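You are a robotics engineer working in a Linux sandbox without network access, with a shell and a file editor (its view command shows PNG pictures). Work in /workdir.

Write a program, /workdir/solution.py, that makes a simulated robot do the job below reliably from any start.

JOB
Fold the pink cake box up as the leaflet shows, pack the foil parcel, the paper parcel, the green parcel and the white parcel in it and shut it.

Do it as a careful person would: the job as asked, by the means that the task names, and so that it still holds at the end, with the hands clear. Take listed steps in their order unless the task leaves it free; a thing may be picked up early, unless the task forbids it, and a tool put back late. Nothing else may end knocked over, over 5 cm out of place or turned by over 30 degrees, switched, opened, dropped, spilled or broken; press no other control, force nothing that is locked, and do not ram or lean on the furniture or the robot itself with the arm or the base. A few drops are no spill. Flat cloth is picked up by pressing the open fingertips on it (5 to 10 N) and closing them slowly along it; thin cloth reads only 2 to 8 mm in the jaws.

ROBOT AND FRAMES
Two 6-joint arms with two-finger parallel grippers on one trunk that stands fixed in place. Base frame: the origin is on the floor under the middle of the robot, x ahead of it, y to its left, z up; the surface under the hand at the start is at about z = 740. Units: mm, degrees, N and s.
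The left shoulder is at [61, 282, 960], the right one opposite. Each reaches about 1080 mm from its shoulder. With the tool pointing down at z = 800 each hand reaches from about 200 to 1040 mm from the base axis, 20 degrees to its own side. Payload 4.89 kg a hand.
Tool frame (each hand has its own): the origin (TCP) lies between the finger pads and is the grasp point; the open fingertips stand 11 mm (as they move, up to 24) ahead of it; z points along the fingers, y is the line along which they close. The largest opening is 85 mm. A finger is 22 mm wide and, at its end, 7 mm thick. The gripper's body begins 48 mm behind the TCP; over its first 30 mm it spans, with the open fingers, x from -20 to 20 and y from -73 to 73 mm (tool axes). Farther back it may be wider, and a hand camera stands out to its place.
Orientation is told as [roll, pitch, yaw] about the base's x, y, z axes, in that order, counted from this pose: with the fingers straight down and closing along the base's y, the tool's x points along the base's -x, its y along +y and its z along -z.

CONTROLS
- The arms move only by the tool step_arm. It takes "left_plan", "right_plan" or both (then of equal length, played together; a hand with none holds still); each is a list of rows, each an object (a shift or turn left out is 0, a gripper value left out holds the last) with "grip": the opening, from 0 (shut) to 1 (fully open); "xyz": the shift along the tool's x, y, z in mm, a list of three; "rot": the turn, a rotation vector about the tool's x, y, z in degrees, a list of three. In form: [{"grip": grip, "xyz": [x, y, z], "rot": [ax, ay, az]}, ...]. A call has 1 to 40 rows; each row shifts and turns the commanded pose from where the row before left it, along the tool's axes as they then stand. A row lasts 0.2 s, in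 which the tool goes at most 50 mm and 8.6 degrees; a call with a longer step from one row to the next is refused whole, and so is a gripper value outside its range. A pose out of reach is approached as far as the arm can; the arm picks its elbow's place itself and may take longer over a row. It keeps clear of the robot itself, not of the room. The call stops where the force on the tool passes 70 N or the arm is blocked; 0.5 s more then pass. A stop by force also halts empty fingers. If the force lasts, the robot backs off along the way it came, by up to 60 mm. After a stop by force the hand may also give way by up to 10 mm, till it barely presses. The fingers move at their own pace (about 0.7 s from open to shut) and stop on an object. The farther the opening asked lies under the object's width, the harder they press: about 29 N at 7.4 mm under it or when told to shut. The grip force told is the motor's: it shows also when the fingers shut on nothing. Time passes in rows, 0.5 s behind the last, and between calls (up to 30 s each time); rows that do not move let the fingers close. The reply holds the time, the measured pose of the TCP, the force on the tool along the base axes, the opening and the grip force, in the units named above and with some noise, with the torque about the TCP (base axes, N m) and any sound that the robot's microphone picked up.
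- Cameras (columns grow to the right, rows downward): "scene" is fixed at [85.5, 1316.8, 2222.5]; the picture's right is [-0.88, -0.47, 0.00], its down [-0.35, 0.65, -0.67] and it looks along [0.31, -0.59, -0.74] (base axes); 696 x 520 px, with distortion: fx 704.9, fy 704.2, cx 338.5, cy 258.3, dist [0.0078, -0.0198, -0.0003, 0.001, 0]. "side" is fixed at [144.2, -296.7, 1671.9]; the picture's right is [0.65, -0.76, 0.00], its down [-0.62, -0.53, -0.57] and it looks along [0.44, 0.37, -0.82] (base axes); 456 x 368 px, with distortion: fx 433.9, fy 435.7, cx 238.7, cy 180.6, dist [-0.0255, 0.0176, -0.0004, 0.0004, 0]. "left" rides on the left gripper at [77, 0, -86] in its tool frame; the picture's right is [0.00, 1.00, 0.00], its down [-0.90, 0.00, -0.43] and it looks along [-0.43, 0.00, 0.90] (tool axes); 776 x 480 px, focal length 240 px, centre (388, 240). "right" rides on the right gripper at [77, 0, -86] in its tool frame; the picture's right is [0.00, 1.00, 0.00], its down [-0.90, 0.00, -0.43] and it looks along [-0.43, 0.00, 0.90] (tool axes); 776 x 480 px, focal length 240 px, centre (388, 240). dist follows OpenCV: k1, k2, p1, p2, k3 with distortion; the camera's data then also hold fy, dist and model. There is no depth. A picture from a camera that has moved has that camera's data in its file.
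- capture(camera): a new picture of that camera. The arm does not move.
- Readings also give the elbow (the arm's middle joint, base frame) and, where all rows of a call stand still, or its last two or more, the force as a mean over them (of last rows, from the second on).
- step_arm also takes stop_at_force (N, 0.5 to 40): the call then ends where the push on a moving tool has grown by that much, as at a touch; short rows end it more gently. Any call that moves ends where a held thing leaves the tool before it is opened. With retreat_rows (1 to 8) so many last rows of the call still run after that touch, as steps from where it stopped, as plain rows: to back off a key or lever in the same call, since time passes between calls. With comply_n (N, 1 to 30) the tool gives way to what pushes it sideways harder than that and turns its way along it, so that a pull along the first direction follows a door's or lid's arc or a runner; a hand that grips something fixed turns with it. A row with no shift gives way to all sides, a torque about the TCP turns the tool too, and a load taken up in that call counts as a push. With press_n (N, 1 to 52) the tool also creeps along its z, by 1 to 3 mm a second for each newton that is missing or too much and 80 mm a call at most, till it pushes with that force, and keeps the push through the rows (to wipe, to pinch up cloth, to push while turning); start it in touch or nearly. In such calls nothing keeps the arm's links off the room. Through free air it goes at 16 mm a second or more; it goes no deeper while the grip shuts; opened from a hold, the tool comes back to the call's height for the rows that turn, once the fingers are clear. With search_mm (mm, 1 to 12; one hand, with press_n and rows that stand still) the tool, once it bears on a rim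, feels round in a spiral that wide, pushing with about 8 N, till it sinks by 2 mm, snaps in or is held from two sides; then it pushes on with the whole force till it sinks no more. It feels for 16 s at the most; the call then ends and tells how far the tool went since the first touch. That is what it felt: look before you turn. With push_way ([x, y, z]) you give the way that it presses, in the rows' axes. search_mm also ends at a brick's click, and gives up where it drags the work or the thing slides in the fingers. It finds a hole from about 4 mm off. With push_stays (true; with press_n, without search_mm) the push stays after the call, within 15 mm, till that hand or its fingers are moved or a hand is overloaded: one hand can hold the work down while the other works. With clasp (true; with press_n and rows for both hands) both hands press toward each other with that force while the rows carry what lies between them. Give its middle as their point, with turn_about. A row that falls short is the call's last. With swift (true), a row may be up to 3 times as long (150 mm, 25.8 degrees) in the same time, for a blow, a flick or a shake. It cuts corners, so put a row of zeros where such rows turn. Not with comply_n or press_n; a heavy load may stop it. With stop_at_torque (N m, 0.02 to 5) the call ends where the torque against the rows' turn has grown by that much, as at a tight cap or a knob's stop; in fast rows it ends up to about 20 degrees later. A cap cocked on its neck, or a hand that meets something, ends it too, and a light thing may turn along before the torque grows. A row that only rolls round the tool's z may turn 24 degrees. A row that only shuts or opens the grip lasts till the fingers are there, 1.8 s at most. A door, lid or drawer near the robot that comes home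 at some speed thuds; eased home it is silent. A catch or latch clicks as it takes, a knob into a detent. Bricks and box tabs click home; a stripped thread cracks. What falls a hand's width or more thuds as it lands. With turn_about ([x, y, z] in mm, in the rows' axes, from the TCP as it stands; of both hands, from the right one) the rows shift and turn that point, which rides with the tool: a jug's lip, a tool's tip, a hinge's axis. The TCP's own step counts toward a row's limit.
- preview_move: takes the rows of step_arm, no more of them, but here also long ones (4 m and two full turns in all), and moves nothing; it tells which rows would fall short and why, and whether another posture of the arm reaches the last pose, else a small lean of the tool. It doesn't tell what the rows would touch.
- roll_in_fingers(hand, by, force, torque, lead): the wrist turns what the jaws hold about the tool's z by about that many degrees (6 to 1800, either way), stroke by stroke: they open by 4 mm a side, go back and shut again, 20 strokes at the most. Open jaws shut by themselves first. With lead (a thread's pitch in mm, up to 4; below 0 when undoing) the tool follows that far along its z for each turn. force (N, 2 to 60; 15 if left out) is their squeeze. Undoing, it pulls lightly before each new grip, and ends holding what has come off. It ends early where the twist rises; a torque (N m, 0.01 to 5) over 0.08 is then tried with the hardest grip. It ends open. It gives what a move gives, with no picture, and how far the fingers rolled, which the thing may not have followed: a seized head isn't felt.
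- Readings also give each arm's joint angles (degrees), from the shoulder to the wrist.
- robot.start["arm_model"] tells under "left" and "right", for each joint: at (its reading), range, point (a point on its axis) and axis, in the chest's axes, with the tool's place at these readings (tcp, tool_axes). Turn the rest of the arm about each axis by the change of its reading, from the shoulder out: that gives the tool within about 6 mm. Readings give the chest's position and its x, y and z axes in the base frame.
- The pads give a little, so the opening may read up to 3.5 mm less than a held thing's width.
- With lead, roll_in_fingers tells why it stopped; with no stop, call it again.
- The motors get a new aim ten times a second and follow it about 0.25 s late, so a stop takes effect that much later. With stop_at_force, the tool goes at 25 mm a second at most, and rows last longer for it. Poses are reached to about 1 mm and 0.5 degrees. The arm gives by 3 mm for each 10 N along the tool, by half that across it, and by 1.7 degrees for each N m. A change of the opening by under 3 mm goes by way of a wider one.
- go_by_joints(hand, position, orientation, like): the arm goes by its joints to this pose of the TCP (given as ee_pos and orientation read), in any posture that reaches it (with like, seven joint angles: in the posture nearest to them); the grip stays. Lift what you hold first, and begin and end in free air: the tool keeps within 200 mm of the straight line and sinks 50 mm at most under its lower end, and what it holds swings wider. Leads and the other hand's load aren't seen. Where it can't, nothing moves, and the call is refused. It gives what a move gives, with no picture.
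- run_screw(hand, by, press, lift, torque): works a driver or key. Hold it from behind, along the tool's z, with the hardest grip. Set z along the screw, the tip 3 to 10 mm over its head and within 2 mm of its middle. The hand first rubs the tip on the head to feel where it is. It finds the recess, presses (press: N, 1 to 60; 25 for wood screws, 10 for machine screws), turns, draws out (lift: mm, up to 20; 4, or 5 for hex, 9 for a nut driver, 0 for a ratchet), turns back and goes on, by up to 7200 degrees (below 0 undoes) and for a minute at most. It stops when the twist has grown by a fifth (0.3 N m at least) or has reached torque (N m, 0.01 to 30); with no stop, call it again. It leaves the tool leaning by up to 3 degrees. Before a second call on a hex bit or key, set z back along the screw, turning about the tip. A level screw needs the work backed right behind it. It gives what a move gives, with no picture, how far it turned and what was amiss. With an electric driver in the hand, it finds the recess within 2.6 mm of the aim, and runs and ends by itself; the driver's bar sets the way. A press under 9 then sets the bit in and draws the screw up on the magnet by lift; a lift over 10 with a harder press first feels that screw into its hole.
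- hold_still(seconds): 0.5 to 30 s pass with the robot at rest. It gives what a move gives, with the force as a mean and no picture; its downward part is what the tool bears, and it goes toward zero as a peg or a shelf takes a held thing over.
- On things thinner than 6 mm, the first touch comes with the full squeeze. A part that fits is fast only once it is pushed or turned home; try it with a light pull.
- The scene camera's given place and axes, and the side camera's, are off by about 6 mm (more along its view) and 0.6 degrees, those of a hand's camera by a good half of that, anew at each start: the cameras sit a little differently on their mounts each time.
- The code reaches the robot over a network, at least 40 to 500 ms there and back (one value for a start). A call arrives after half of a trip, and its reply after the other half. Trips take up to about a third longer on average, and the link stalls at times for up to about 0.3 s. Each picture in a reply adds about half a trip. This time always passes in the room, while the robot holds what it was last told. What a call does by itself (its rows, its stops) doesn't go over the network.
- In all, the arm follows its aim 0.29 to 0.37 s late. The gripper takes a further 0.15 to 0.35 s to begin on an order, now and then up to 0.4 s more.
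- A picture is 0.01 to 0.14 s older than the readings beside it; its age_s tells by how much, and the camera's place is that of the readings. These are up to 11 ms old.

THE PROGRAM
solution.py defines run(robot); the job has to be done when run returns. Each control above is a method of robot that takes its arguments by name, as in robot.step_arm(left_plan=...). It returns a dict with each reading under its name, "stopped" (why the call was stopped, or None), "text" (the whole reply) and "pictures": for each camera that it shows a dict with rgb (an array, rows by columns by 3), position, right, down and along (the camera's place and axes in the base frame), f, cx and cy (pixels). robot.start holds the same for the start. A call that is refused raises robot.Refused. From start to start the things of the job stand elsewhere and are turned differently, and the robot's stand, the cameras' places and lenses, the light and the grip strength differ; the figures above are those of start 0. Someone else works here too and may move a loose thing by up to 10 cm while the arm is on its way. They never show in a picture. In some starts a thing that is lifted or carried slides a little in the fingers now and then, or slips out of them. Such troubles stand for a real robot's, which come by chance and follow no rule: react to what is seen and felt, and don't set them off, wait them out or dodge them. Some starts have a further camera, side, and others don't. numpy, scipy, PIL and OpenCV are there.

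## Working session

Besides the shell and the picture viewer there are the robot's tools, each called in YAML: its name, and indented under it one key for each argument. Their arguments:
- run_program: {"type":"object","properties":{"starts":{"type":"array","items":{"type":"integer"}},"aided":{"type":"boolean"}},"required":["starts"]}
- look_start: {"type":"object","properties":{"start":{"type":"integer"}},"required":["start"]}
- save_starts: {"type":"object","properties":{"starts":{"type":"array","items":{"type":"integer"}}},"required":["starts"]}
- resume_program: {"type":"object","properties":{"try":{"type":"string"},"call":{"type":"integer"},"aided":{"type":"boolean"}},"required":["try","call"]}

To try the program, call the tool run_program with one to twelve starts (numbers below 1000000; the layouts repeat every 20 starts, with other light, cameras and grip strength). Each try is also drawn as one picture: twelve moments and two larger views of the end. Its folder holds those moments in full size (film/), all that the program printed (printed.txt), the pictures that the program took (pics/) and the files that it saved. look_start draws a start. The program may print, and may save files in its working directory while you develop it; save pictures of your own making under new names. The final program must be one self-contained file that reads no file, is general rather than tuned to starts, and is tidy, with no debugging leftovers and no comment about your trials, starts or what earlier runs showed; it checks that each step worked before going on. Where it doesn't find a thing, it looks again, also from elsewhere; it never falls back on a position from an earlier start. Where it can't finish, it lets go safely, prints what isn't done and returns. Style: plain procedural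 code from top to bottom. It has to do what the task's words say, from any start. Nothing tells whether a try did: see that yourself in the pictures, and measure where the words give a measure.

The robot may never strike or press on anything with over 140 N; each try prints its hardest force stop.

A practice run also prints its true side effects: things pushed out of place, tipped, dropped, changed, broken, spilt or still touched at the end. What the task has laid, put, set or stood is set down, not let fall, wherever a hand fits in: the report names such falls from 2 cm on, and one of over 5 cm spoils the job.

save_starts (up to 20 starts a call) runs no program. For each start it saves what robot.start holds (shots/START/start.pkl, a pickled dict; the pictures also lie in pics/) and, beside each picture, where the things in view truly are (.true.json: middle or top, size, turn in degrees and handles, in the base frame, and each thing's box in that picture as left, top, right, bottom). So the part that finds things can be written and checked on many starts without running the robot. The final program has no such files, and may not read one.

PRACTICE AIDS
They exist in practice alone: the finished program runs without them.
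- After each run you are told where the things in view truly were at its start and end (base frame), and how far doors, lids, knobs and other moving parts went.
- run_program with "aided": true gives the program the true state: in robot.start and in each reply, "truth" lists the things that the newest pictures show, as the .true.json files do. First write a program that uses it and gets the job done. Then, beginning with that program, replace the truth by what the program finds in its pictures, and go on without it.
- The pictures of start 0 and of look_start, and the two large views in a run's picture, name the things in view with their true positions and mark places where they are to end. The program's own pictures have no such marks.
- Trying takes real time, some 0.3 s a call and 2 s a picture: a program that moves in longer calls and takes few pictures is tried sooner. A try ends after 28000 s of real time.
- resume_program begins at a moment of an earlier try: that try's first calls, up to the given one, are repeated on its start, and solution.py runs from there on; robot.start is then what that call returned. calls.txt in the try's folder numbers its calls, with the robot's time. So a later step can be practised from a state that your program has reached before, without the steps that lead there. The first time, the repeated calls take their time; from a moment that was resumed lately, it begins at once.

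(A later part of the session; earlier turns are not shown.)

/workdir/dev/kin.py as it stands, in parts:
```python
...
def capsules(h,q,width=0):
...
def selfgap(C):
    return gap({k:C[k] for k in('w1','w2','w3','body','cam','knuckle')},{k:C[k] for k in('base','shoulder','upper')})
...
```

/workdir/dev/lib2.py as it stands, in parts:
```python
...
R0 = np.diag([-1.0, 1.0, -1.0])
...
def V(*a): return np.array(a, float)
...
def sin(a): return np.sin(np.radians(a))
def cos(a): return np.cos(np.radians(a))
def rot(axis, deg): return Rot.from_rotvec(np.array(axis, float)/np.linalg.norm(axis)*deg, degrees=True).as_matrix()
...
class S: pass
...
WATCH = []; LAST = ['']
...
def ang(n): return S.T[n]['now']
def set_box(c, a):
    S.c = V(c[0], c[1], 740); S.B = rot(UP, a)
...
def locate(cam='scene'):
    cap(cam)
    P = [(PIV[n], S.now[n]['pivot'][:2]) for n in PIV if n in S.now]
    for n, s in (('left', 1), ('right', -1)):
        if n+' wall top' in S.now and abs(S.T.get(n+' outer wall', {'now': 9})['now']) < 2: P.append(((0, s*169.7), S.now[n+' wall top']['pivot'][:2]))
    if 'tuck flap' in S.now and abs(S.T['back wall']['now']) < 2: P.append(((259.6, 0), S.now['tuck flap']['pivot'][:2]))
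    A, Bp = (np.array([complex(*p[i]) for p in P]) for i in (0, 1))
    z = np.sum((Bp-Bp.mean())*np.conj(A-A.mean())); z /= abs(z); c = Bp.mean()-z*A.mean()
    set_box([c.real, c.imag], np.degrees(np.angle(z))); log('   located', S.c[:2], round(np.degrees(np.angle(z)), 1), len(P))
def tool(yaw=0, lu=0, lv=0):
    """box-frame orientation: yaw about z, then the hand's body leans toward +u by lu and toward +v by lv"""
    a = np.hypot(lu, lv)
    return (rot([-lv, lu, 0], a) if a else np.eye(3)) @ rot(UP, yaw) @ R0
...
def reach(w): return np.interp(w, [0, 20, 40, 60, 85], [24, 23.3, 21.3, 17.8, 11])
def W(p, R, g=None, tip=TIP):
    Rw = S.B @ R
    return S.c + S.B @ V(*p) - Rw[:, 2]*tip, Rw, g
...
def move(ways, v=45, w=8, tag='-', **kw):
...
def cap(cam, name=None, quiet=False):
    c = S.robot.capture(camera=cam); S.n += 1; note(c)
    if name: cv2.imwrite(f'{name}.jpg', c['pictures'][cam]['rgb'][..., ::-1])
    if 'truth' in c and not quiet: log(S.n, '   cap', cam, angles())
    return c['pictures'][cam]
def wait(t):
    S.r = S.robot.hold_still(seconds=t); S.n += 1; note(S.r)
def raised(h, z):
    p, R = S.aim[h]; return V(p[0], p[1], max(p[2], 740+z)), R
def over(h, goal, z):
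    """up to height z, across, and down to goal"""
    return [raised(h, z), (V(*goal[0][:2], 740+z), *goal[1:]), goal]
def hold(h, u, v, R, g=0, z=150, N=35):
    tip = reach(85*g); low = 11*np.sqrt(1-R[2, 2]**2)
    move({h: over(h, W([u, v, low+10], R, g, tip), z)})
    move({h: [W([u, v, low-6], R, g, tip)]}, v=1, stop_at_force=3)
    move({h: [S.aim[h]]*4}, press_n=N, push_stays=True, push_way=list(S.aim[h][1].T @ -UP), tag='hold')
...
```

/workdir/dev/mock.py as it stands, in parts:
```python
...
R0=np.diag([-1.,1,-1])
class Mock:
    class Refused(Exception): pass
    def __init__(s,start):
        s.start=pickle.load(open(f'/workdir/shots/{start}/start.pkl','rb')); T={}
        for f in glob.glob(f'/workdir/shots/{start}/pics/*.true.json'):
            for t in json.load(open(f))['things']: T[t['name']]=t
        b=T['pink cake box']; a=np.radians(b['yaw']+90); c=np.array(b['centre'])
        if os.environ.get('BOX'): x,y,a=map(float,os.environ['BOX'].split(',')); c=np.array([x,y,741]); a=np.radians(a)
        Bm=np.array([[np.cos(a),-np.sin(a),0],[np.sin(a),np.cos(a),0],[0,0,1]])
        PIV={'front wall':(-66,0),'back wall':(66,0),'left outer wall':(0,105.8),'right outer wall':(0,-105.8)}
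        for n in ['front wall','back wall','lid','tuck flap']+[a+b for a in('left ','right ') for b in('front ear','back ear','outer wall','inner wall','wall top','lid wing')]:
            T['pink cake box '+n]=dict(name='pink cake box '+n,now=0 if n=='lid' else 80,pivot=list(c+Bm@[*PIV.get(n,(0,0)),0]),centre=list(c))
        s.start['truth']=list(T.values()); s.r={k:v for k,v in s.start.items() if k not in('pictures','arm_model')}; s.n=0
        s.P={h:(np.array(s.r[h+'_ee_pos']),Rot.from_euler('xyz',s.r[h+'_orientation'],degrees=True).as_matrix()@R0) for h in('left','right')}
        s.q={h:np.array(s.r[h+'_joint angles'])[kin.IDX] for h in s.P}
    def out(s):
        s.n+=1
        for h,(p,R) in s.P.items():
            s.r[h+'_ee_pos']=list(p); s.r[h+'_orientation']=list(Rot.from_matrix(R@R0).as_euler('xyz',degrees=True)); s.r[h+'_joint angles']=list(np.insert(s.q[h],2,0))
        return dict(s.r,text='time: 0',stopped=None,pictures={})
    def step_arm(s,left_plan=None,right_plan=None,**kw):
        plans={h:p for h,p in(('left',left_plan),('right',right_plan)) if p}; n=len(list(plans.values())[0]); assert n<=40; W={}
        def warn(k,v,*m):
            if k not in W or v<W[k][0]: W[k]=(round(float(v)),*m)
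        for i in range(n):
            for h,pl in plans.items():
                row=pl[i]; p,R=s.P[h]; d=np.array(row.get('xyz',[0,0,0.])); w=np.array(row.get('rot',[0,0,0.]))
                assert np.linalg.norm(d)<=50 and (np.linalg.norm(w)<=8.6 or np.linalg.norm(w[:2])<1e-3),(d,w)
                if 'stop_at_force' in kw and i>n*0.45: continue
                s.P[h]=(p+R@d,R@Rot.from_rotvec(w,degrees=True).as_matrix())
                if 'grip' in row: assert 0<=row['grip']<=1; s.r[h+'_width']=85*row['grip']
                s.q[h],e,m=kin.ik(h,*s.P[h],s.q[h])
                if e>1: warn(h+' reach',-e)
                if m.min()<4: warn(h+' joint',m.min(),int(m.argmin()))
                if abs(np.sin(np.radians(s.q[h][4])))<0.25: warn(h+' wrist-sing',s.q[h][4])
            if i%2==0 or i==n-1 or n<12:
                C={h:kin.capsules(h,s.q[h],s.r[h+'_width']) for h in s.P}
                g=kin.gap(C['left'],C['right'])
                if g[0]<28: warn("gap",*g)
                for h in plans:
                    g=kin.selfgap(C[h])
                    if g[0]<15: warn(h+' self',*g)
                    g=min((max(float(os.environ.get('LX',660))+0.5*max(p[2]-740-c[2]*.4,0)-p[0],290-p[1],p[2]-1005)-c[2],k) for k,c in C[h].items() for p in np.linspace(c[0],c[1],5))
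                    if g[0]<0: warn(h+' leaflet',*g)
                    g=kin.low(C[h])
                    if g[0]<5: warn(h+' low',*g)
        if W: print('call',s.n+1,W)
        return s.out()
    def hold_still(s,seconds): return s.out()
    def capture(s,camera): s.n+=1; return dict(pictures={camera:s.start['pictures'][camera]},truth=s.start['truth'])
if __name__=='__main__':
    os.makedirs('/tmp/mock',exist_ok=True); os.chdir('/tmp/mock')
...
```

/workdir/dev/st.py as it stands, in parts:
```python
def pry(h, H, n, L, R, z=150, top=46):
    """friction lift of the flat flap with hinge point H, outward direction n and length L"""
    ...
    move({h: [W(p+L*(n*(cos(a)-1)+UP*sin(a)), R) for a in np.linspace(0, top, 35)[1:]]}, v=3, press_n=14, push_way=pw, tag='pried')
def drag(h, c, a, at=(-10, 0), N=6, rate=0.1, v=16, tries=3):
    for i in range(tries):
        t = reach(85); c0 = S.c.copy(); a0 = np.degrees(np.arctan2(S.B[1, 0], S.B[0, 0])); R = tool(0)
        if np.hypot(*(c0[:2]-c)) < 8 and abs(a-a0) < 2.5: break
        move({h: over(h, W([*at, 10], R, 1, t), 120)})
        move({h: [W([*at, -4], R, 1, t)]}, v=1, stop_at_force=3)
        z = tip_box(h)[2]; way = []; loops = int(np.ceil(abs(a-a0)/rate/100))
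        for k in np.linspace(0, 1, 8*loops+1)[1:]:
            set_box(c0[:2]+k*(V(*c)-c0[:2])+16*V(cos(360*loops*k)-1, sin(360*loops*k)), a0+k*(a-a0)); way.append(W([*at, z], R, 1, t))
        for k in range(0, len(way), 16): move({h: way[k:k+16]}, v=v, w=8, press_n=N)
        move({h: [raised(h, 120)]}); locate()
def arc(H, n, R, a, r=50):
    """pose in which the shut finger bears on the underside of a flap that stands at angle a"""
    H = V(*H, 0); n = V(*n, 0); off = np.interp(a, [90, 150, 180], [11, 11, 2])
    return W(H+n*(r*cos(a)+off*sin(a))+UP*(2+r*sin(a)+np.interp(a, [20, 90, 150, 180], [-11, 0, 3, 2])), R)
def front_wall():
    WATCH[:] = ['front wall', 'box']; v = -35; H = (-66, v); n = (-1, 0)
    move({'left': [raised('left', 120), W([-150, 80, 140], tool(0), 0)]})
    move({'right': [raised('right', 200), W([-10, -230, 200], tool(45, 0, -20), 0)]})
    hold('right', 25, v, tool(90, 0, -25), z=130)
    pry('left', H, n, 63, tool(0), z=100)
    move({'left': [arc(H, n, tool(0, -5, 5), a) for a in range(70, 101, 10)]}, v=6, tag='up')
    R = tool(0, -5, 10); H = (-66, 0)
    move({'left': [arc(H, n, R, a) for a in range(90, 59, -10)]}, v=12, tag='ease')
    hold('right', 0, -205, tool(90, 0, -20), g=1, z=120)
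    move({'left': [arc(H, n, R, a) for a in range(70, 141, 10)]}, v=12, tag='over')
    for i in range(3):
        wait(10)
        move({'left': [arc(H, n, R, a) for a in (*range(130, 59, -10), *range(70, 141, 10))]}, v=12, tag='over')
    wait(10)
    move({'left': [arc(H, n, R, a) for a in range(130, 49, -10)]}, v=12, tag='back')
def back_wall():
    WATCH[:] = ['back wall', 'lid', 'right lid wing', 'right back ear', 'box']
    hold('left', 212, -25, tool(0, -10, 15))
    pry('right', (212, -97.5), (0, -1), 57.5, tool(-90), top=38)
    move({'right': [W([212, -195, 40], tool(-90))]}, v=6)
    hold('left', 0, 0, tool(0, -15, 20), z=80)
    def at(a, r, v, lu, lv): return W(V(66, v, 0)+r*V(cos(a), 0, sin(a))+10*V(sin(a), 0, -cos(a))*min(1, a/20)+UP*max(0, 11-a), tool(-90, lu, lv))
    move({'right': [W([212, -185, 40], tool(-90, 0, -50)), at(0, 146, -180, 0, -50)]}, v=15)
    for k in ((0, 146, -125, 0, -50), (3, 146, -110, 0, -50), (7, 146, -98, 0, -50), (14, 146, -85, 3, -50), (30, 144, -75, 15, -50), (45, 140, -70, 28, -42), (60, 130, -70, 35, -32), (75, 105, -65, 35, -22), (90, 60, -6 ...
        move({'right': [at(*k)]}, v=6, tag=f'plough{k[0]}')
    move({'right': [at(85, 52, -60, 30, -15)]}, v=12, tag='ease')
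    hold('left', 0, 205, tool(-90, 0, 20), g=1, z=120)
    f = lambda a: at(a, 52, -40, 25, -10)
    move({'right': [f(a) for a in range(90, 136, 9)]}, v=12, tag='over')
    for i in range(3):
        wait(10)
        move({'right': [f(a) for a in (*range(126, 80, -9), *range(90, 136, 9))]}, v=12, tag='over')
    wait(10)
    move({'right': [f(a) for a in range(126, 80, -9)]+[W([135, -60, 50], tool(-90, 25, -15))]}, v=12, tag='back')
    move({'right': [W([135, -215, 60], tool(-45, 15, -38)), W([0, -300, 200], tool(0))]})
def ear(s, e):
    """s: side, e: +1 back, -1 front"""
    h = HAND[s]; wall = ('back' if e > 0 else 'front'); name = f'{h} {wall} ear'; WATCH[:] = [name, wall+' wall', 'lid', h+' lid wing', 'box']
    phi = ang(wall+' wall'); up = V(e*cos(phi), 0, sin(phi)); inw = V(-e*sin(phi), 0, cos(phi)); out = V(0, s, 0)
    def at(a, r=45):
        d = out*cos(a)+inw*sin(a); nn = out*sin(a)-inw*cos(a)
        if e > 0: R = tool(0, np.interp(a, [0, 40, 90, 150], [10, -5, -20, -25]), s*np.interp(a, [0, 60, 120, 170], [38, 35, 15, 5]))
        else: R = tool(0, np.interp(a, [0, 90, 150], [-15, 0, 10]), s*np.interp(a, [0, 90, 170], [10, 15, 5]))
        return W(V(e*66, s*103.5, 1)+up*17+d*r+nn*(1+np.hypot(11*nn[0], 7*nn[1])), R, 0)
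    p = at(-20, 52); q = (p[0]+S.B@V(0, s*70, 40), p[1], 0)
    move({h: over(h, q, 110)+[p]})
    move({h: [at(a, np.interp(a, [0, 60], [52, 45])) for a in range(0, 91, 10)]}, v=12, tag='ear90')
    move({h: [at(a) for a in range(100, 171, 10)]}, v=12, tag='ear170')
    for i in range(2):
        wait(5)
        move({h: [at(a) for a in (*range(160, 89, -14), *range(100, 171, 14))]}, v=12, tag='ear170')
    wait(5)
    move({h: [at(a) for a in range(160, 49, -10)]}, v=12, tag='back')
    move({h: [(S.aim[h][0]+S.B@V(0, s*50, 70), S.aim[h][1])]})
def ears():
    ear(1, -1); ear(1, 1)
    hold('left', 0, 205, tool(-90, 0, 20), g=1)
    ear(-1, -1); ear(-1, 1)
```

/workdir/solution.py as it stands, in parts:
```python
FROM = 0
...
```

run_program:
  starts: [14,18]
  aided: true

```text
start 14: the program ran to its end; ended at 47 s after 15 calls; force stops 1, the hardest at 70 N; side effects: cake box is still touched; picture: runs/018_start14/film.png
truly, at the start (base frame, mm): pink cake box middle [470.0, 261.0, 741.0], turned -108.0 degrees; foil parcel middle [626.0, -141.0, 754.0], turned 112.0 degrees; pink cake box inside top [474.0, 260.0, 742.0], turned -108.0 degrees; paper parcel middle [570.0, -166.0, 754.0], turned 111.0 degrees; green parcel middle [513.0, -191.0, 754.0], turned 110.0 degrees; white parcel middle [456.0, -216.0, 754.0], turned 109.0 degrees; pink cake box lid middle [655.0, 201.0, 741.0], turned to 0.0 degrees (shut 90.0, open 0.0); pink cake box back wall middle [563.0, 231.0, 741.0], turned to -0.0 degrees (shut 90.0, open 0.0); pink cake box left lid wing middle [695.0, 316.0, 741.0], turned to 0.0 degrees (shut 90.0, open 0.0); pink cake box tuck flap middle [744.0, 171.0, 741.0], turned to -0.0 degrees (shut 90.0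, open 0.0); pink cake box left back ear middle [603.0, 358.0, 741.0], turned to 0.0 degrees (shut 90.0, open 0.0); pink cake box right lid wing middle [619.0, 84.0, 741.0], turned to 0.0 degrees (shut 90.0, open 0.0); pink cake box right back ear middle [520.0, 105.0, 741.0], turned to 0.0 degrees (shut 90.0, open 0.0); serving tray middle [541.0, -178.0, 745.0], turned 111.0 degrees; pink cake box left outer wall middle [513.0, 392.0, 741.0], turned to 0.0 degrees (shut 90.0, open 0.0); pink cake box left wall top middle [524.0, 425.0, 741.0], turned to 0.0 degrees (shut 90.0, open 0.0)
truly, at the end (base frame, mm): pink cake box middle [470.0, 267.0, 741.0], turned -103.0 degrees; foil parcel middle [626.0, -141.0, 754.0], turned 112.0 degrees; pink cake box inside top [474.0, 266.0, 742.0], turned -103.0 degrees; paper parcel middle [570.0, -166.0, 754.0], turned 111.0 degrees; green parcel middle [513.0, -191.0, 754.0], turned 110.0 degrees; white parcel middle [456.0, -216.0, 754.0], turned 109.0 degrees; pink cake box right lid wing middle [635.0, 104.0, 747.0], turned to 13.4 degrees (shut 90.0, open 0.0); pink cake box front wall middle [375.0, 289.0, 741.0], turned to 0.1 degrees (shut 90.0, open 0.0); pink cake box back wall middle [566.0, 245.0, 741.0], turned to 0.0 degrees (shut 90.0, open 0.0); pink cake box right back ear middle [534.0, 115.0, 741.0], turned to 0.2 degrees (shut 90.0, open 0.0); pink cake box left outer wall middle [501.0, 401.0, 741.0], turned to 0.0 degrees (shut 90.0, open 0.0); pink cake box right outer wall middle [439.0, 132.0, 741.0], turned to 0.0 degrees (shut 90.0, open 0.0); pink cake box left front ear middle [406.0, 418.0, 741.0], turned to 0.0 degrees (shut 90.0, open 0.0); pink cake box left back ear middle [594.0, 375.0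, 741.0], turned to 0.1 degrees (shut 90.0, open 0.0); pink cake box left wall top middle [509.0, 435.0, 741.0], turned to -0.0 degrees (shut 90.0, open 0.0); pink cake box right front ear middle [346.0, 159.0, 741.0], turned to 0.1 degrees (shut 90.0, open 0.0)
truly, parts that move: pink cake box lid turns from 90 (shut) to 0 (open) degrees: 0 at the start, 0 to 0.1 on the way, 0.1 at the end; pink cake box back wall turns from 90 (shut) to 0 (open) degrees: -0 at the start, -0.1 to -0 on the way, 0 at the end; pink cake box left lid wing turns from 90 (shut) to 0 (open) degrees: 0 at the start, 0 to 0.2 on the way, 0.2 at the end; pink cake box tuck flap turns from 90 (shut) to 0 (open) degrees: -0 at the start, -0 to 0.3 on the way, 0.3 at the end; pink cake box left back ear turns from 90 (shut) to 0 (open) degrees: 0 at the start, 0 to 0.1 on the way, 0.1 at the end; pink cake box right lid wing turns from 90 (shut) to 0 (open) degrees: 0 at the start, 0 to 42.8 on the way, 13.4 at the end; pink cake box right back ear turns from 90 (shut) to 0 (open) degrees: 0 at the start, 0 to 0.2 on the way, 0.2 at the end; pink cake box left outer wall turns from 90 (shut) to 0 (open) degrees: 0 at the start, 0 to 0 on the way, 0 at the end

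start 18: the program ran to its end; ended at 96 s after 35 calls; force stops 0; side effects: none; picture: runs/018_start18/film.png
truly, at the start (base frame, mm): pink cake box middle [545.0, 197.0, 741.0], turned 0.0 degrees; foil parcel middle [434.0, -179.0, 754.0], turned -87.0 degrees; pink cake box inside top [545.0, 201.0, 742.0], turned 0.0 degrees; paper parcel middle [496.0, -174.0, 754.0], turned -88.0 degrees; green parcel middle [558.0, -169.0, 754.0], turned -89.0 degrees; white parcel middle [620.0, -164.0, 754.0], turned -90.0 degrees; pink cake box right outer wall middle [683.0, 196.0, 741.0], turned to 0.0 degrees (shut 90.0, open 0.0); pink cake box right wall top middle [718.0, 196.0, 741.0], turned to 0.0 degrees (shut 90.0, open 0.0); pink cake box right back ear middle [679.0, 292.0, 741.0], turned to 0.0 degrees (shut 90.0, open 0.0); pink cake box right inner wall middle [751.0, 196.0, 741.0], turned to 0.0 degrees (shut 90.0, open 0.0); pink cake box right front ear middle [678.0, 99.0, 741.0], turned to -0.0 degrees (shut 90.0, open 0.0); serving tray middle [527.0, -172.0, 745.0], turned -88.0 degrees; pink cake box back wall middle [546.0, 295.0, 741.0], turned to -0.0 degrees (shut 90.0, open 0.0); pink cake box front wall middle [545.0, 99.0, 741.0], turned to 0.0 degrees (shut 90.0, open 0.0); pink cake box right lid wing middle [668.0, 393.0, 741.0], turned to 0.0 degrees (shut 90.0, open 0.0); pink cake box lid middle [546.0, 391.0, 741.0], turned to 0.0 degrees (shut 90.0, open 0.0)
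truly, at the end (base frame, mm): pink cake box middle [490.0, 172.0, 741.0], turned -51.0 degrees; foil parcel middle [434.0, -179.0, 754.0], turned -87.0 degrees; pink cake box inside top [493.0, 174.0, 742.0], turned -51.0 degrees; paper parcel middle [496.0, -174.0, 754.0], turned -88.0 degrees; green parcel middle [558.0, -169.0, 754.0], turned -89.0 degrees; white parcel middle [620.0, -164.0, 754.0], turned -90.0 degrees; pink cake box back wall middle [566.0, 234.0, 741.0], turned to 0.0 degrees (shut 90.0, open 0.0); pink cake box left back ear middle [481.0, 336.0, 741.0], turned to 0.1 degrees (shut 90.0, open 0.0); pink cake box left outer wall middle [403.0, 279.0, 741.0], turned to 0.0 degrees (shut 90.0, open 0.0); pink cake box lid middle [641.0, 295.0, 741.0], turned to 0.0 degrees (shut 90.0, open 0.0); pink cake box front wall middle [414.0, 110.0, 741.0], turned to 0.2 degrees (shut 90.0, open 0.0); pink cake box right back ear middle [649.0, 129.0, 741.0], turned to 0.3 degrees (shut 90.0, open 0.0); pink cake box left wall top middle [381.0, 306.0, 741.0], turned to 0.0 degrees (shut 90.0, open 0.0); pink cake box right outer wall middle [577.0, 65.0, 741.0], turned to -0.0 degrees (shut 90.0, open 0.0); pink cake box left lid wing middle [566.0, 391.0, 741.0], turned to 0.3 degrees (shut 90.0, open 0.0); pink cake box left front ear middle [331.0, 214.0, 741.0], turned to 0.2 degrees (shut 90.0, open 0.0)
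truly, parts that move: pink cake box right outer wall turns from 90 (shut) to 0 (open) degrees: 0 at the start, 0 to 0.1 on the way, -0 at the end; pink cake box right wall top turns from 90 (shut) to 0 (open) degrees: 0 at the start, 0 to 0 on the way, -0 at the end; pink cake box right back ear turns from 90 (shut) to 0 (open) degrees: 0 at the start, 0 to 0.4 on the way, 0.3 at the end; pink cake box right inner wall turns from 90 (shut) to 0 (open) degrees: 0 at the start, 0 to 0 on the way, 0 at the end; pink cake box right front ear turns from 90 (shut) to 0 (open) degrees: -0 at the start, -0 to 0.3 on the way, 0.3 at the end; pink cake box back wall turns from 90 (shut) to 0 (open) degrees: -0 at the start, -0 to -0 on the way, 0 at the end; pink cake box front wall turns from 90 (shut) to 0 (open) degrees: 0 at the start, 0 to 0.2 on the way, 0.2 at the end; pink cake box right lid wing turns from 90 (shut) to 0 (open) degrees: 0 at the start, 0 to 0 on the way, 0 at the end
```

```bash
cd /workdir; ./L 2 | grep -v "cap scene BW=-*0 "
```

```text
/workdir/runs/018_start14/
 located [470.2 261.5] -18.2 4
4 hold l:[213 -24 3] F[-7.5 -2.5 33.8] BW=-0 LID=0 RLW=0 RBE=0 box470,261,741 -18 t0
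7 edge r:[212 -164 0] F[-0.4 -1.8 2.1] BW=-0 LID=0 RLW=0 RBE=0
9 pried r:[212 -149 38] F[0.3 -10.1 7.5] BW=-0 LID=0 RLW=43 RBE=0 box471,261,741 -18 t0
13 hold l:[1 1 4] F[-2.1 -0.3 33. ] BW=0 RLW=17 RBE=0 box471,262,741 -18 t0
15 plough0 r:[216 -137 11] F[-0.5 0.2 -0.6] stopped in row 10 (left hand): the force on the tool passed its limit at 70 N (the readings are from after the stop);  BW=-0 RLW=13 RBE=0 box470,267,741 -13 t0
ABORT [-13.3, 20.1, 0.0, 144.1, 167.0, 65.5, -30.8] [16.3, 51.8, 0.0, 105.3, 192.2, 50.4, 137.4]
/workdir/runs/018_start18/
 located [545.4 197. ] 89.6 4
try 90 60 4 0.1 20
 located [532.4 195.5] 85.4 5
try 85 30 8 0.1 20
 located [505. 184.3] 66.1 6
try 66 0 4 0.2 20
 located [499.5 173.2] 59.6 6
try 60 30 3 0.1 7
 located [492. 179.5] 54.2 6
try 54 0 6 0.06 25
 located [489.8 171.8] 39.0 5
```

```bash
cd /workdir
cat > dev/pk.py <<'E'
import sys,os; sys.path.insert(0,'/workdir/dev'); import kin
os.makedirs('/tmp/mock',exist_ok=True); os.chdir('/tmp/mock'); FROM=0
exec(open('/workdir/dev/lib2.py').read())
LAY={0:(616,230,-9),1:(466,247,55),2:(435,213,-25),3:(491,273,7),4:(575,193,-23),5:(451,199,-1),6:(550,264,16),7:(567,245,99),8:(494,174,2),9:(479,164,-30),10:(551,243,125),11:(482,299,-13),12:(512,260,-31),13:(422,107,-34),14:(470,261,-18),15:(450,220,-21),16:(555,188,102),17:(409,170,-16),18:(545,197,90),19:(557,260,-26)}
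def C(h,p,R,w=0,q=None,world=False):
    if not world: p,R,_=W(p,R,None,reach(w))
    n=2
    if q is None: q=kin.q0(h); n=5
    p0,Rz,_,_=kin.fk(h,q); rv=Rot.from_matrix(Rz.T@R).as_rotvec()
    for t in np.linspace(0,1,n)[1:]: q,e,m=kin.ik(h,p0+(p-p0)*t,Rz@Rot.from_rotvec(rv*t).as_matrix(),q)
    c=kin.capsules(h,q,w)
    return c,min((round(m.min()*5),'j%d'%m.argmin()+h[0]),(99 if e<1 else -round(e),'reach'+h[0]),(round(kin.selfgap(c)[0])+10,'self'+h[0])),q
def G(a,b): g=kin.gap(a,b); return round(g[0]),g[1]+'/'+g[2]
E
cat > /tmp/t.py <<'E'
exec(open('/workdir/dev/pk.py').read())
for s,(x,y,a) in LAY.items():
    set_box([x,y],a); res=[]
    for v in (-60,-35,35,60):
      for az in (0,30,60,90,120):
        for ln in (20,32):
          lu,lv=ln*cos(az-a),ln*sin(az-a)
          for yaw in (az-a+180,az-a+90,az-a-90):
            yaw=(yaw+a+180)%360-180-a
            if abs(yaw+a)>150: continue
            L,ml,_=C('left',[45,v,4],tool(yaw,lu,lv)); m=[ml]; q=None
            if ml[0]<10: continue
            for p in ([-148,v,60],[-148,v,0],[-64,v,50]):
                r,mr,q=C('right',p,tool(0),q=q); m+=[mr,G(L,r)]
            res.append((min(m),v,az,ln,round(yaw+a-az)))
    res.sort(reverse=True); print(s,(x,y,a),res[0],[r for r in res if r[1:4]==(-35,60,32)][:1],flush=True)
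E
time python3 /tmp/t.py
```

```text
0 (616, 230, -9) ((64, 'elbow/w3'), -35, 0, 32, 90) [((38, 'w2/w3'), -35, 60, 32, 90)]
1 (466, 247, 55) ((97, 'body/body'), 35, 60, 32, -180) [((97, 'body/body'), -35, 60, 32, -180)]
2 (435, 213, -25) ((50, 'upper/w3'), -60, 0, 32, 90) [((13, 'w2/w3'), -35, 60, 32, 90)]
3 (491, 273, 7) ((70, 'w2/w3'), -60, 30, 32, 90) [((56, 'w2/w3'), -35, 60, 32, 90)]
4 (575, 193, -23) ((63, 'w2/w3'), -60, 0, 32, 90) [((19, 'w2/w3'), -35, 60, 32, 90)]
5 (451, 199, -1) ((72, 'w2/w3'), -60, 0, 32, 90) [((55, 'w2/w3'), -35, 60, 32, 90)]
6 (550, 264, 16) ((77, 'w2/w3'), -60, 30, 32, 90) [((70, 'w2/w3'), -35, 60, 32, 90)]
7 (567, 245, 99) ((97, 'body/body'), 60, 90, 32, -180) [((90, 'body/body'), -35, 60, 32, -180)]
8 (494, 174, 2) ((74, 'w2/w3'), -60, 30, 32, 90) [((64, 'w2/w3'), -35, 60, 32, 90)]
9 (479, 164, -30) ((60, 'w2/w3'), -60, 0, 32, -90) [((12, 'w2/w3'), -35, 60, 32, 90)]
10 (551, 243, 125) ((97, 'body/body'), -35, 120, 32, -180) [((76, 'body/body'), -35, 60, 32, -90)]
11 (482, 299, -13) ((51, 'upper/w2'), -60, 30, 32, 90) [((23, 'w2/w3'), -35, 60, 32, 90)]
12 (512, 260, -31) ((47, 'fore/w3'), -60, 0, 32, 90) [((-4, 'w2/w3'), -35, 60, 32, 90)]
13 (422, 107, -34) ((58, 'w2/w3'), -60, 0, 32, 90) [((17, 'w2/w3'), -35, 60, 32, 90)]
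14 (470, 261, -18) ((52, 'upper/w2'), -60, 0, 32, 90) [((18, 'w2/w3'), -35, 60, 32, 90)]
15 (450, 220, -21) ((54, 'upper/w3'), -60, 0, 32, 90) [((19, 'w2/w3'), -35, 60, 32, 90)]
16 (555, 188, 102) ((97, 'body/body'), 60, 90, 32, -180) [((88, 'body/body'), -35, 60, 32, -90)]
17 (409, 170, -16) ((62, 'upper/w3'), -60, 0, 32, 90) [((36, 'w2/w3'), -35, 60, 32, 90)]
18 (545, 197, 90) ((97, 'body/body'), 60, 90, 32, -180) [((93, 'body/body'), -35, 60, 32, -180)]
19 (557, 260, -26) ((47, 'fore/w3'), -60, 0, 32, 90) [((6, 'w2/w3'), -35, 60, 32, -90)]
real	0m50.600s
user	0m50.396s
sys	0m0.092s
```

```bash
cd /workdir; python3 - <<'E'
s=open('dev/mock.py').read()
s=s.replace("class Mock:","""LEAF={0:(790,408,817,800),1:(765,387,670,790),2:(726,380,716,758),3:(744,457,712,800),4:(765,398,817,793),5:(800,300,705,705),6:(870,380,824,800),7:(772,390,670,790),8:(678,310,800,723),9:(782,268,635,670),10:(688,460,688,800),11:(850,398,800,800),12:(782,380,860,800),13:(726,300,691,723),14:(667,440,597,800),15:(688,408,618,800),16:(755,373,726,800),17:(688,352,670,716),18:(712,387,625,772),19:(810,345,842,772)}
def leafd(p,start):
    l=np.array(LEAF[start],float); e=l[2:]-l[:2]; e/=np.linalg.norm(e); d=p[:2]-l[:2]; a=d@e; b=d@[e[1],-e[0]]; z=p[2]-740
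    return np.hypot(max(-a,0),max((0.5*z-b)*0.894,z-265,0)) if (a<0 or 0.5*z>b or z>265) else -1
class Mock:""")
a=s.index("                    g=min((max(float"); b=s.index("                    g=kin.low(C[h])")
s=s[:a]+"""                    g=min((leafd(p,s.no)-c[2],k) for k,c in C[h].items() for p in np.linspace(c[0],c[1],5))
                    if g[0]<15: warn(h+' leaflet',*g)
"""+s[b:]
s=s.replace("s.start=pickle.load","s.no=start; s.start=pickle.load")
s=s.replace("""        s.n+=1
        for h,(p,R) in s.P.items():""","""        s.n+=1
        for h,(p,R) in s.P.items():""")
s=s.replace("    def capture(s,camera): s.n+=1; return dict(pictures={camera:s.start['pictures'][camera]},truth=s.start['truth'])","    def capture(s,camera): s.n+=1; return dict(pictures={camera:s.start['pictures'][camera]},truth=s.start['truth'])\n    mock=True")
open('dev/mock.py','w').write(s)
s=open('dev/lib2.py').read()
s=s.replace("""    cap(cam)
    P =""","""    cap(cam)
    if hasattr(S.robot, 'mock') and hasattr(S, 'c'): return
    P =""")
s=s.replace("def tool(","def box_angle(): return np.degrees(np.arctan2(S.B[1, 0], S.B[0, 0]))\ndef tool(")
open('dev/lib2.py','w').write(s)
s=open('dev/st.py').read()
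a=s.index('def drag'); b=s.index('def arc'); s=s[:a]+s[b:]
a=s.index('def front_wall'); b=s.index('def back_wall')
s=s[:a]+'''def front_wall():
    WATCH[:] = ['front wall']; v = -55; H = (-66, v); n = (-1, 0)
    hold('left', 45, v, tool(90 if box_angle() < 40 else -90, 32, 0))
    pry('right', H, n, 63, tool(0), z=100)
    move({'right': [arc(H, n, tool(0), a) for a in range(70, 111, 10)]}, v=6, tag='up')
    wait(5)
    move({'right': [arc(H, n, tool(0), a) for a in range(90, 49, -10)]+[W([-130, v, 80], tool(0))]}, v=12, tag='ease')
    move({'left': [raised('left', 200), (V(480, 560, 1100), R0)]})
def carry(c, a, fold=False):
    WATCH[:] = ['front wall', 'left front ear']; h = 'right'; v = -40; R = tool(90 if box_angle() < 40 else -90)
    u = -66-31*cos(ang('front wall'))
    move({h: over(h, W([u, v, 25], R, 1), 110)})
    move({h: [W([u, v, 25], R, 0)]*3}, tag='pinch')
    c0 = S.c+S.B@V(u+66+70, 0, 0); a0 = box_angle(); way = []
    set_box(c, a); c1 = S.c+S.B@V(70, 0, 0)
    for k in np.linspace(0, 1, 25):
        ak = a0+k*(a-a0); set_box(c0+k*(c1-c0)-70*V(cos(ak), sin(ak), 0), ak); way.append(W([-66, v, 25], R))
    move({h: way}, v=20, w=6, tag='carried')
    def at(t): return W(V(-66, v, 1)+24*V(sin(t-90), 0, cos(t-90)), rot([0, 1, 0], t-90)@R)
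    if fold:
        move({h: [at(t) for t in (100, 110, 120, 128, 136)]}, w=5, tag='over'); wait(30)
        move({h: [at(t) for t in (120, 105, 90, 82)]}, w=5, tag='back')
    move({h: [(*S.aim[h], 0.5)]*3}, tag='open')
    move({h: [raised(h, 120)]})
'''+s[b:]
s=s.replace("tool(-90), top=38)","tool(-90), top=46)")
s=s.replace("max(0, 11-a), tool","max(0, 9.5-a), tool")
s=s.replace("""tool(-90, 0, -50)), at(0, 146, -180, 0, -50)]}, v=15)
    for k in ((0, 146, -125, 0, -50),""","""tool(-90, 0, -38)), at(0, 146, -180, 0, -38)]}, v=10)
    move({'right': [at(1, 146, -140, 0, -38)]}, v=5, stop_at_force=8, tag='in')
    for k in ((0, 146, -125, 0, -50),""")
open('dev/st.py','w').write(s)
E
./B 0 "locate(); front_wall(); locate(); carry((480, 240), -20, True); locate(); back_wall(); locate(); carry((510, 280), 0); locate()"; python3 dev/mock.py 14;python3 dev/mock.py 18; grep -n "" /tmp/mock/log.txt | cut -c1-14 | awk -F: '{printf "%s | ", $2}'
```

```text
call 28 {'gap': (23, 'w2', 'body')}
call 31 {'gap': (28, 'body', 'cam')}
call 32 {'gap': (28, 'body', 'cam')}
call 33 {'gap': (23, 'w3', 'cam')}
mock ok
call 28 {'gap': (-32, 'w2', 'cam')}
call 31 {'gap': (28, 'body', 'cam')}
call 32 {'gap': (28, 'body', 'cam')}
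call 33 {'gap': (23, 'w3', 'cam')}
mock ok
1    cap sce |    located [ | 4 hold l | 7 edge r | 8 edge r | 10 pried r | 11 up r | 13 ease r | 15    cap sc | 17 pinch r | 18 carried  | 19 over r | 21 back r | 22 open r | 24    cap s | 27 hold l | 30 edge r | 31 edge r | 33 pried r | 37 hold l | 39 in r | 40 plough0  | 41 plough3  | 42 plough7  | 43 plough14 | 44 plough30 | 45 plough45 | 46 plough60 | 47 plough75 | 48 plough90 | 49 plough10 | 50 ease r | 53 hold l | 54 over r | 56 over r | 58 over r | 60 over r | 62 back r | 64    cap s | 66 pinch r | 67 carried  | 68 open r | 70    cap s | 
```

```bash
cd /workdir; python3 - <<'E'
s=open('dev/st.py').read()
s=s.replace("""    hold('left', 212, -25, tool(0, -10, 15))""","""    move({'right': [W([-60, -200, 130], tool(0), 0), W([150, -230, 130], tool(-90))]})
    hold('left', 212, -15, tool(0, -10, 15))""")
open('dev/st.py','w').write(s)
E
./B 0 "locate(); front_wall(); locate(); carry((480, 240), -20, True); locate(); back_wall(); locate(); carry((510, 280), 0); locate()"; python3 dev/mock.py 14;python3 dev/mock.py 18
```

```text
mock ok
mock ok
```

run_program:
  starts: [18]
  aided: true

```text
start 18: the program ran to its end; ended at 257 s after 69 calls; force stops 0; side effects: grey table is still touched; cake box left inner is still touched; picture: runs/019_start18/film.png
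truly, at the start (base frame, mm): pink cake box middle [545.0, 197.0, 741.0], turned 0.0 degrees; foil parcel middle [434.0, -179.0, 754.0], turned -87.0 degrees; pink cake box inside top [545.0, 201.0, 742.0], turned 0.0 degrees; paper parcel middle [496.0, -174.0, 754.0], turned -88.0 degrees; green parcel middle [558.0, -169.0, 754.0], turned -89.0 degrees; white parcel middle [620.0, -164.0, 754.0], turned -90.0 degrees; pink cake box right outer wall middle [683.0, 196.0, 741.0], turned to 0.0 degrees (shut 90.0, open 0.0); pink cake box right wall top middle [718.0, 196.0, 741.0], turned to 0.0 degrees (shut 90.0, open 0.0); pink cake box right back ear middle [679.0, 292.0, 741.0], turned to 0.0 degrees (shut 90.0, open 0.0); pink cake box right inner wall middle [751.0, 196.0, 741.0], turned to 0.0 degrees (shut 90.0, open 0.0); pink cake box right front ear middle [678.0, 99.0, 741.0], turned to -0.0 degrees (shut 90.0, open 0.0); serving tray middle [527.0, -172.0, 745.0], turned -88.0 degrees; pink cake box back wall middle [546.0, 295.0, 741.0], turned to -0.0 degrees (shut 90.0, open 0.0); pink cake box front wall middle [545.0, 99.0, 741.0], turned to 0.0 degrees (shut 90.0, open 0.0); pink cake box right lid wing middle [668.0, 393.0, 741.0], turned to 0.0 degrees (shut 90.0, open 0.0); pink cake box lid middle [546.0, 391.0, 741.0], turned to 0.0 degrees (shut 90.0, open 0.0)
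truly, at the end (base frame, mm): pink cake box middle [435.0, 296.0, 741.0], turned -109.0 degrees; foil parcel middle [434.0, -179.0, 754.0], turned -87.0 degrees; pink cake box inside top [439.0, 295.0, 742.0], turned -109.0 degrees; paper parcel middle [496.0, -174.0, 754.0], turned -88.0 degrees; green parcel middle [558.0, -169.0, 754.0], turned -89.0 degrees; white parcel middle [620.0, -164.0, 754.0], turned -90.0 degrees; pink cake box left back ear middle [559.0, 394.0, 764.0], turned to -1.1 degrees (shut 90.0, open 0.0); pink cake box left wall top middle [490.0, 459.0, 741.0], turned to -1.2 degrees (shut 90.0, open 0.0); pink cake box left outer wall middle [479.0, 427.0, 741.0], turned to -0.0 degrees (shut 90.0, open 0.0); pink cake box left inner wall middle [501.0, 491.0, 741.0], turned to 1.3 degrees (shut 90.0, open 0.0); pink cake box back wall middle [517.0, 268.0, 766.0], turned to 51.4 degrees (shut 90.0, open 0.0); pink cake box left lid wing middle [636.0, 357.0, 810.0], turned to -1.3 degrees (shut 90.0, open 0.0); pink cake box front wall middle [367.0, 319.0, 772.0], turned to 80.0 degrees (shut 90.0, open 0.0); pink cake box right back ear middle [473.0, 143.0, 765.0], turned to 0.1 degrees (shut 90.0, open 0.0); pink cake box left front ear middle [410.0, 445.0, 771.0], turned to 0.0 degrees (shut 90.0, open 0.0); pink cake box right outer wall middle [391.0, 165.0, 741.0], turned to 0.1 degrees (shut 90.0, open 0.0)
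truly, parts that move: pink cake box right outer wall turns from 90 (shut) to 0 (open) degrees: 0 at the start, -1 to 0.2 on the way, 0.1 at the end; pink cake box right wall top turns from 90 (shut) to 0 (open) degrees: 0 at the start, -0.1 to 0 on the way, -0.1 at the end; pink cake box right back ear turns from 90 (shut) to 0 (open) degrees: 0 at the start, 0 to 0.2 on the way, 0.1 at the end; pink cake box right inner wall turns from 90 (shut) to 0 (open) degrees: 0 at the start, 0 to 0 on the way, -0 at the end; pink cake box right front ear turns from 90 (shut) to 0 (open) degrees: -0 at the start, -0 to -0 on the way, -0 at the end; pink cake box back wall turns from 90 (shut) to 0 (open) degrees: -0 at the start, -0.1 to 131.9 on the way, 51.4 at the end; pink cake box front wall turns from 90 (shut) to 0 (open) degrees: 0 at the start, 0 to 136.6 on the way, 80 at the end; pink cake box right lid wing turns from 90 (shut) to 0 (open) degrees: 0 at the start, 0 to 139.1 on the way, 76 at the end
```

```bash
cd /workdir; ./L 1
```

```text
/workdir/runs/019_start18/
1 cap scene BW=-0 FW=0 LID=0 RBE=0 RFE=-0 RIW=0 RLW=0 ROW=0 RWT=0 box545,197,741 90 t0
 located [545.4 197. ] 89.6 4
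4 hold l:[46 -56 2] F[-0.4 5.5 32.4] FW=-0 box545,197,741 90 t0
7 edge r:[-141 -54 0] F[0.2 -0.7 2.1] FW=-0 box546,197,741 90 t0
9 pried r:[-119 -55 48] F[-8.1 -0.1 5.5] FW=48 box546,198,741 90 t0
10 up r:[-56 -54 48] F[-2.4 -0.5 -0.1] FW=114
12 ease r:[-126 -56 77] F[0.4 -0.3 0.1] FW=65
14 cap scene BW=0 FW=65 LFE=-0 LOW=0 RBE=0 RFE=0 RIW=-0 ROW=0 RWT=-0 box546,198,741 90 t0
16 pinch r:[-76 -41 26] F[-0.4 -0.1 4.6] w2.0 FW=89 LFE=-0 box546,188,741 90 t0
17 carried r:[-67 -37 26] F[-0.1 -1.5 2.3] w2.0 FW=90 LFE=-0 box480,243,741 -20 t0
18 over r:[-50 -37 18] F[-0.9 0.5 3.9] w2.0 FW=137 LFE=-0 box479,243,741 -20 t0
20 back r:[-70 -36 25] F[-1.3 -0. 3.6] w2.0 FW=82 LFE=-0 box481,243,741 -20 t0
21 open r:[-70 -36 28] F[0.4 -0.4 -0.2] w42.7 FW=81 LFE=-0 box480,243,741 -20 t0
23 cap scene BW=-0 FW=81 LFE=-0 LOW=0 LWT=-0 RBE=0 RFE=-0 RIW=-0 ROW=0 RWT=-0 box480,243,741 -20 t0
27 hold l:[213 -16 3] F[-8.2 -1.6 34.5] BW=-0 LID=0 RLW=0 RBE=0 box481,243,741 -20 t0
30 edge r:[211 -162 0] F[-3.1 -1.8 1.4] BW=-0 LID=0 RLW=0 RBE=0
32 pried r:[212 -138 44] F[-0.7 -6.2 6.3] BW=-0 LID=0 RLW=56 RBE=0
36 hold l:[2 1 5] F[0.3 -1.7 35.1] BW=0 RLW=25 RBE=0
38 in r:[211 -139 8] F[-0.3 -1.5 -0.1] BW=0 LID=-0 RLW=32 RBE=0
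39 plough0 r:[212 -125 8] F[0. -1.2 1.3] BW=0 LID=-0 RLW=38 RBE=0
40 plough3 r:[211 -110 11] F[0.1 0. -0.4] BW=3 LID=1 RLW=43 RBE=0 box481,244,741 -20 t0
41 plough7 r:[211 -98 14] F[0.7 -2.4 -0.8] BW=8 LID=4 RLW=46 RBE=0
42 plough14 r:[208 -84 27] F[0.6 -3.2 -1.5] BW=15 LID=8 RLW=53 RBE=0
43 plough30 r:[196 -75 62] F[0.5 -2.5 -1.3] BW=30 LID=8 RLW=59 RBE=0 box481,244,741 -19 t0
44 plough45 r:[172 -71 90] F[-1. -3.4 -2.4] BW=43 LID=8 RLW=75 RBE=0 box482,244,741 -19 t0
45 plough60 r:[141 -72 107] F[3. -8.9 -0.3] BW=62 LID=-2 RLW=102 RBE=0 box482,245,741 -19 t0
46 plough75 r:[106 -69 103] F[5.3 -14.9 9.1] BW=91 LID=-30 RLW=127 RBE=0 box481,248,741 -15 t0
47 plough90 r:[78 -63 63] F[3.7 -16.3 6.7] BW=119 LID=-64 RLW=125 RBE=0 box484,254,741 -9 t0
48 plough100 r:[69 -64 56] F[2.5 -19.8 6.5] BW=132 LID=-72 RLW=128 RBE=0 box485,255,741 -8 t0
49 ease r:[80 -61 55] F[-1.7 -9. 8.6] BW=124 LID=-74 RLW=139 RBE=0
52 hold l:[0 204 4] F[-4.9 -7.2 34.4] BW=75 LID=-29 RLW=76 RBE=0 box432,296,741 -19 t0
53 over r:[36 -41 45] F[0.8 -2.6 1.3] BW=101 LID=-40 RLW=76 RBE=0 box433,297,759 -19 t7
55 over r:[35 -40 45] F[1. -4.3 1.8] BW=100 LID=-39 RLW=76 RBE=0 box434,297,760 -19 t7
57 over r:[36 -40 46] F[1.2 -4.8 3. ] BW=100 LID=-39 RLW=76 RBE=0 box434,297,759 -19 t7
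59 over r:[36 -40 45] F[0.9 -4.7 3.1] BW=101 LID=-40 RLW=76 RBE=0 box435,297,759 -19 t7
61 back r:[134 -59 49] F[0.2 0.6 -0.9] LID=-30 RLW=76 RBE=0 box435,296,741 -19 t0
63 cap scene BW=51 FW=80 LBE=-1 LFE=0 LIW=1 LLW=-1 LOW=-0 LWT=-1 LID=-34 RIW=-0 box435,296,741 -19 t0
65 pinch r:[-71 -36 24] F[-0.4 0.3 0. ] FW=80
66 carried r:[-66 -39 25] F[0. -0.4 0.3] FW=80
67 open r:[-66 -39 27] F[0.4 -0.3 -0.1] w42.8 FW=80
69 cap scene BW=51 FW=80 LBE=-1 LFE=0 LIW=1 LLW=-1 LOW=-0 LWT=-1 RBE=0 RLW=76 box435,296,741 -19 t0
```

```bash
cd /workdir; python3 - <<'E'
s=open('dev/st.py').read()
s=s.replace("""    def at(a, r, v, lu, lv): return W(V(66""","""def plough():
    WATCH[:] = ['back wall', 'lid', 'right lid wing', 'tuck flap']
    def at(a, r, v, lu, lv): return W(V(66""")
a=s.index("    for k in ((0, 146, -125"); b=s.index("        move({'right': [at(*k)]}")
s=s[:a]+"    for k in ((0, 146, -125, 0, -50), (3, 146, -110, 0, -50), (8, 146, -98, 0, -52), (18, 148, -96, 3, -53), (30, 150, -96, 10, -53), (45, 150, -96, 20, -52), (60, 150, -96, 30, -48), (75, 150, -96, 35, -45), (90, 145, -92, 35, -42), (92, 60, -60, 30, -20), (100, 52, -50, 25, -15)):\n"+s[b:]
a=s.index("    for i in range(3):\n        wait(10)\n        move({'right': [f(a)"); b=s.index("    move({'right': [f(a) for a in range(126, 80, -9)]+")
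s=s[:a]+"    wait(30)\n"+s[b:]
s=s.replace("""    for i in range(2):
        wait(5)
        move({h: [at(a) for a in (*range(160, 89, -14), *range(100, 171, 14))]}, v=12, tag='ear170')
    wait(5)
""","    wait(15)\n")
s=s.replace("W([0, -300, 200], tool(0))]})","W([0, -300, 200], tool(0))]})\n    move({'left': [raised('left', 200), (V(480, 560, 1100), R0)]})")
s=s.replace("def ears():\n","def ears():\n    hold('right', 0, -205, tool(90, 0, -20), g=1, z=120)\n")
open('dev/st.py','w').write(s)
E
./B 36 "locate(); plough(); locate(); carry((510, 280), 0); locate(); ears(); locate()"; sed -i 's/^        locate(); plough/        locate(); back_wall(); plough/' solution.py; BOX=480,240,-20 python3 dev/mock.py 18; ./B 36 "locate(); plough(); locate(); carry((510, 280), 0); locate(); ears(); locate()"
```

```text
mock ok
```

resume_program:
  try: "019_start18"
  call: 36
  aided: true

```text
start 18: the program ran to its end; ended at 155 s after 5 calls; force stops 1, the hardest at 70 N; side effects: cake box is still touched; cake box right dust is still touched; picture: runs/020_start18/film.png
truly, at the start (base frame, mm): pink cake box middle [545.0, 197.0, 741.0], turned 0.0 degrees; foil parcel middle [434.0, -179.0, 754.0], turned -87.0 degrees; pink cake box inside top [545.0, 201.0, 742.0], turned 0.0 degrees; paper parcel middle [496.0, -174.0, 754.0], turned -88.0 degrees; green parcel middle [558.0, -169.0, 754.0], turned -89.0 degrees; white parcel middle [620.0, -164.0, 754.0], turned -90.0 degrees; pink cake box right outer wall middle [683.0, 196.0, 741.0], turned to 0.0 degrees (shut 90.0, open 0.0); pink cake box right wall top middle [718.0, 196.0, 741.0], turned to 0.0 degrees (shut 90.0, open 0.0); pink cake box right back ear middle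 [679.0, 292.0, 741.0], turned to 0.0 degrees (shut 90.0, open 0.0); pink cake box right inner wall middle [751.0, 196.0, 741.0], turned to 0.0 degrees (shut 90.0, open 0.0); pink cake box right front ear middle [678.0, 99.0, 741.0], turned to -0.0 degrees (shut 90.0, open 0.0); serving tray middle [527.0, -172.0, 745.0], turned -88.0 degrees; pink cake box back wall middle [546.0, 295.0, 741.0], turned to -0.0 degrees (shut 90.0, open 0.0); pink cake box front wall middle [545.0, 99.0, 741.0], turned to 0.0 degrees (shut 90.0, open 0.0); pink cake box right lid wing middle [668.0, 393.0, 741.0], turned to 0.0 degrees (shut 90.0, open 0.0); pink cake box lid middle [546.0, 391.0, 741.0], turned to 0.0 degrees (shut 90.0, open 0.0)
truly, at the end (base frame, mm): pink cake box middle [481.0, 244.0, 741.0], turned -109.0 degrees; foil parcel middle [434.0, -179.0, 754.0], turned -87.0 degrees; pink cake box inside top [485.0, 243.0, 742.0], turned -109.0 degrees; paper parcel middle [496.0, -174.0, 754.0], turned -88.0 degrees; green parcel middle [558.0, -169.0, 754.0], turned -89.0 degrees; white parcel middle [620.0, -164.0, 754.0], turned -90.0 degrees; pink cake box right lid wing middle [628.0, 70.0, 764.0], turned to 38.0 degrees (shut 90.0, open 0.0); pink cake box front wall middle [414.0, 268.0, 772.0], turned to 80.8 degrees (shut 90.0, open 0.0); pink cake box back wall middle [574.0, 212.0, 742.0], turned to 2.6 degrees (shut 90.0, open 0.0); pink cake box right back ear middle [529.0, 87.0, 742.0], turned to 0.2 degrees (shut 90.0, open 0.0); pink cake box left outer wall middle [526.0, 375.0, 741.0], turned to 0.0 degrees (shut 90.0, open 0.0); pink cake box lid middle [665.0, 181.0, 749.0], turned to 2.0 degrees (shut 90.0, open 0.0); pink cake box left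 front ear middle [458.0, 393.0, 771.0], turned to -0.0 degrees (shut 90.0, open 0.0); pink cake box right outer wall middle [436.0, 114.0, 741.0], turned to 0.0 degrees (shut 90.0, open 0.0); pink cake box right front ear middle [370.0, 142.0, 771.0], turned to -0.0 degrees (shut 90.0, open 0.0); pink cake box tuck flap middle [753.0, 150.0, 757.0], turned to 0.3 degrees (shut 90.0, open 0.0)
truly, parts that move: pink cake box right outer wall turns from 90 (shut) to 0 (open) degrees: 0 at the start, 0 to 0.1 on the way, 0 at the end; pink cake box right wall top turns from 90 (shut) to 0 (open) degrees: 0 at the start, 0 to 0 on the way, -0 at the end; pink cake box right back ear turns from 90 (shut) to 0 (open) degrees: 0 at the start, 0 to 0.2 on the way, 0.2 at the end; pink cake box right inner wall turns from 90 (shut) to 0 (open) degrees: 0 at the start, 0 to 0 on the way, -0 at the end; pink cake box right front ear turns from 90 (shut) to 0 (open) degrees: -0 at the start, -0 to -0 on the way, -0 at the end; pink cake box back wall turns from 90 (shut) to 0 (open) degrees: -0 at the start, -0.1 to 2.7 on the way, 2.6 at the end; pink cake box front wall turns from 90 (shut) to 0 (open) degrees: 0 at the start, 0 to 136.6 on the way, 80.8 at the end; pink cake box right lid wing turns from 90 (shut) to 0 (open) degrees: 0 at the start, 0 to 56.1 on the way, 38 at the end
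```

```bash
cd /workdir; ./L 1
```

```text
/workdir/runs/020_start18/
37 cap scene BW=0 FW=81 LBE=0 LFE=-0 LOW=0 LWT=-0 RBE=0 RFE=-0 RLW=25 ROW=0 box481,243,741 -20 t0
 located [480.7 243.1] -20.2 5
39 in r:[212 -139 11] F[0.3 -0.6 0. ] BW=0 LID=-0 RLW=37 box481,243,741 -20 t0
40 plough0 r:[212 -124 10] F[0.7 0.1 0.2] BW=1 LID=0 RLW=39 TF=0
41 plough3 r:[212 -116 12] F[0.3 -0.2 0.2] stopped in row 3 (left hand): the force on the tool passed its limit at 70 N (the readings are from after the stop);  BW=3 LID=2 RLW=38 TF=0 box481,244,741 -19 t0
ABORT [-9.4, 21.7, 0.0, 141.4, 166.9, 65.3, -28.3] [16.5, 51.5, 0.0, 104.9, 191.8, 52.3, 139.0]
```

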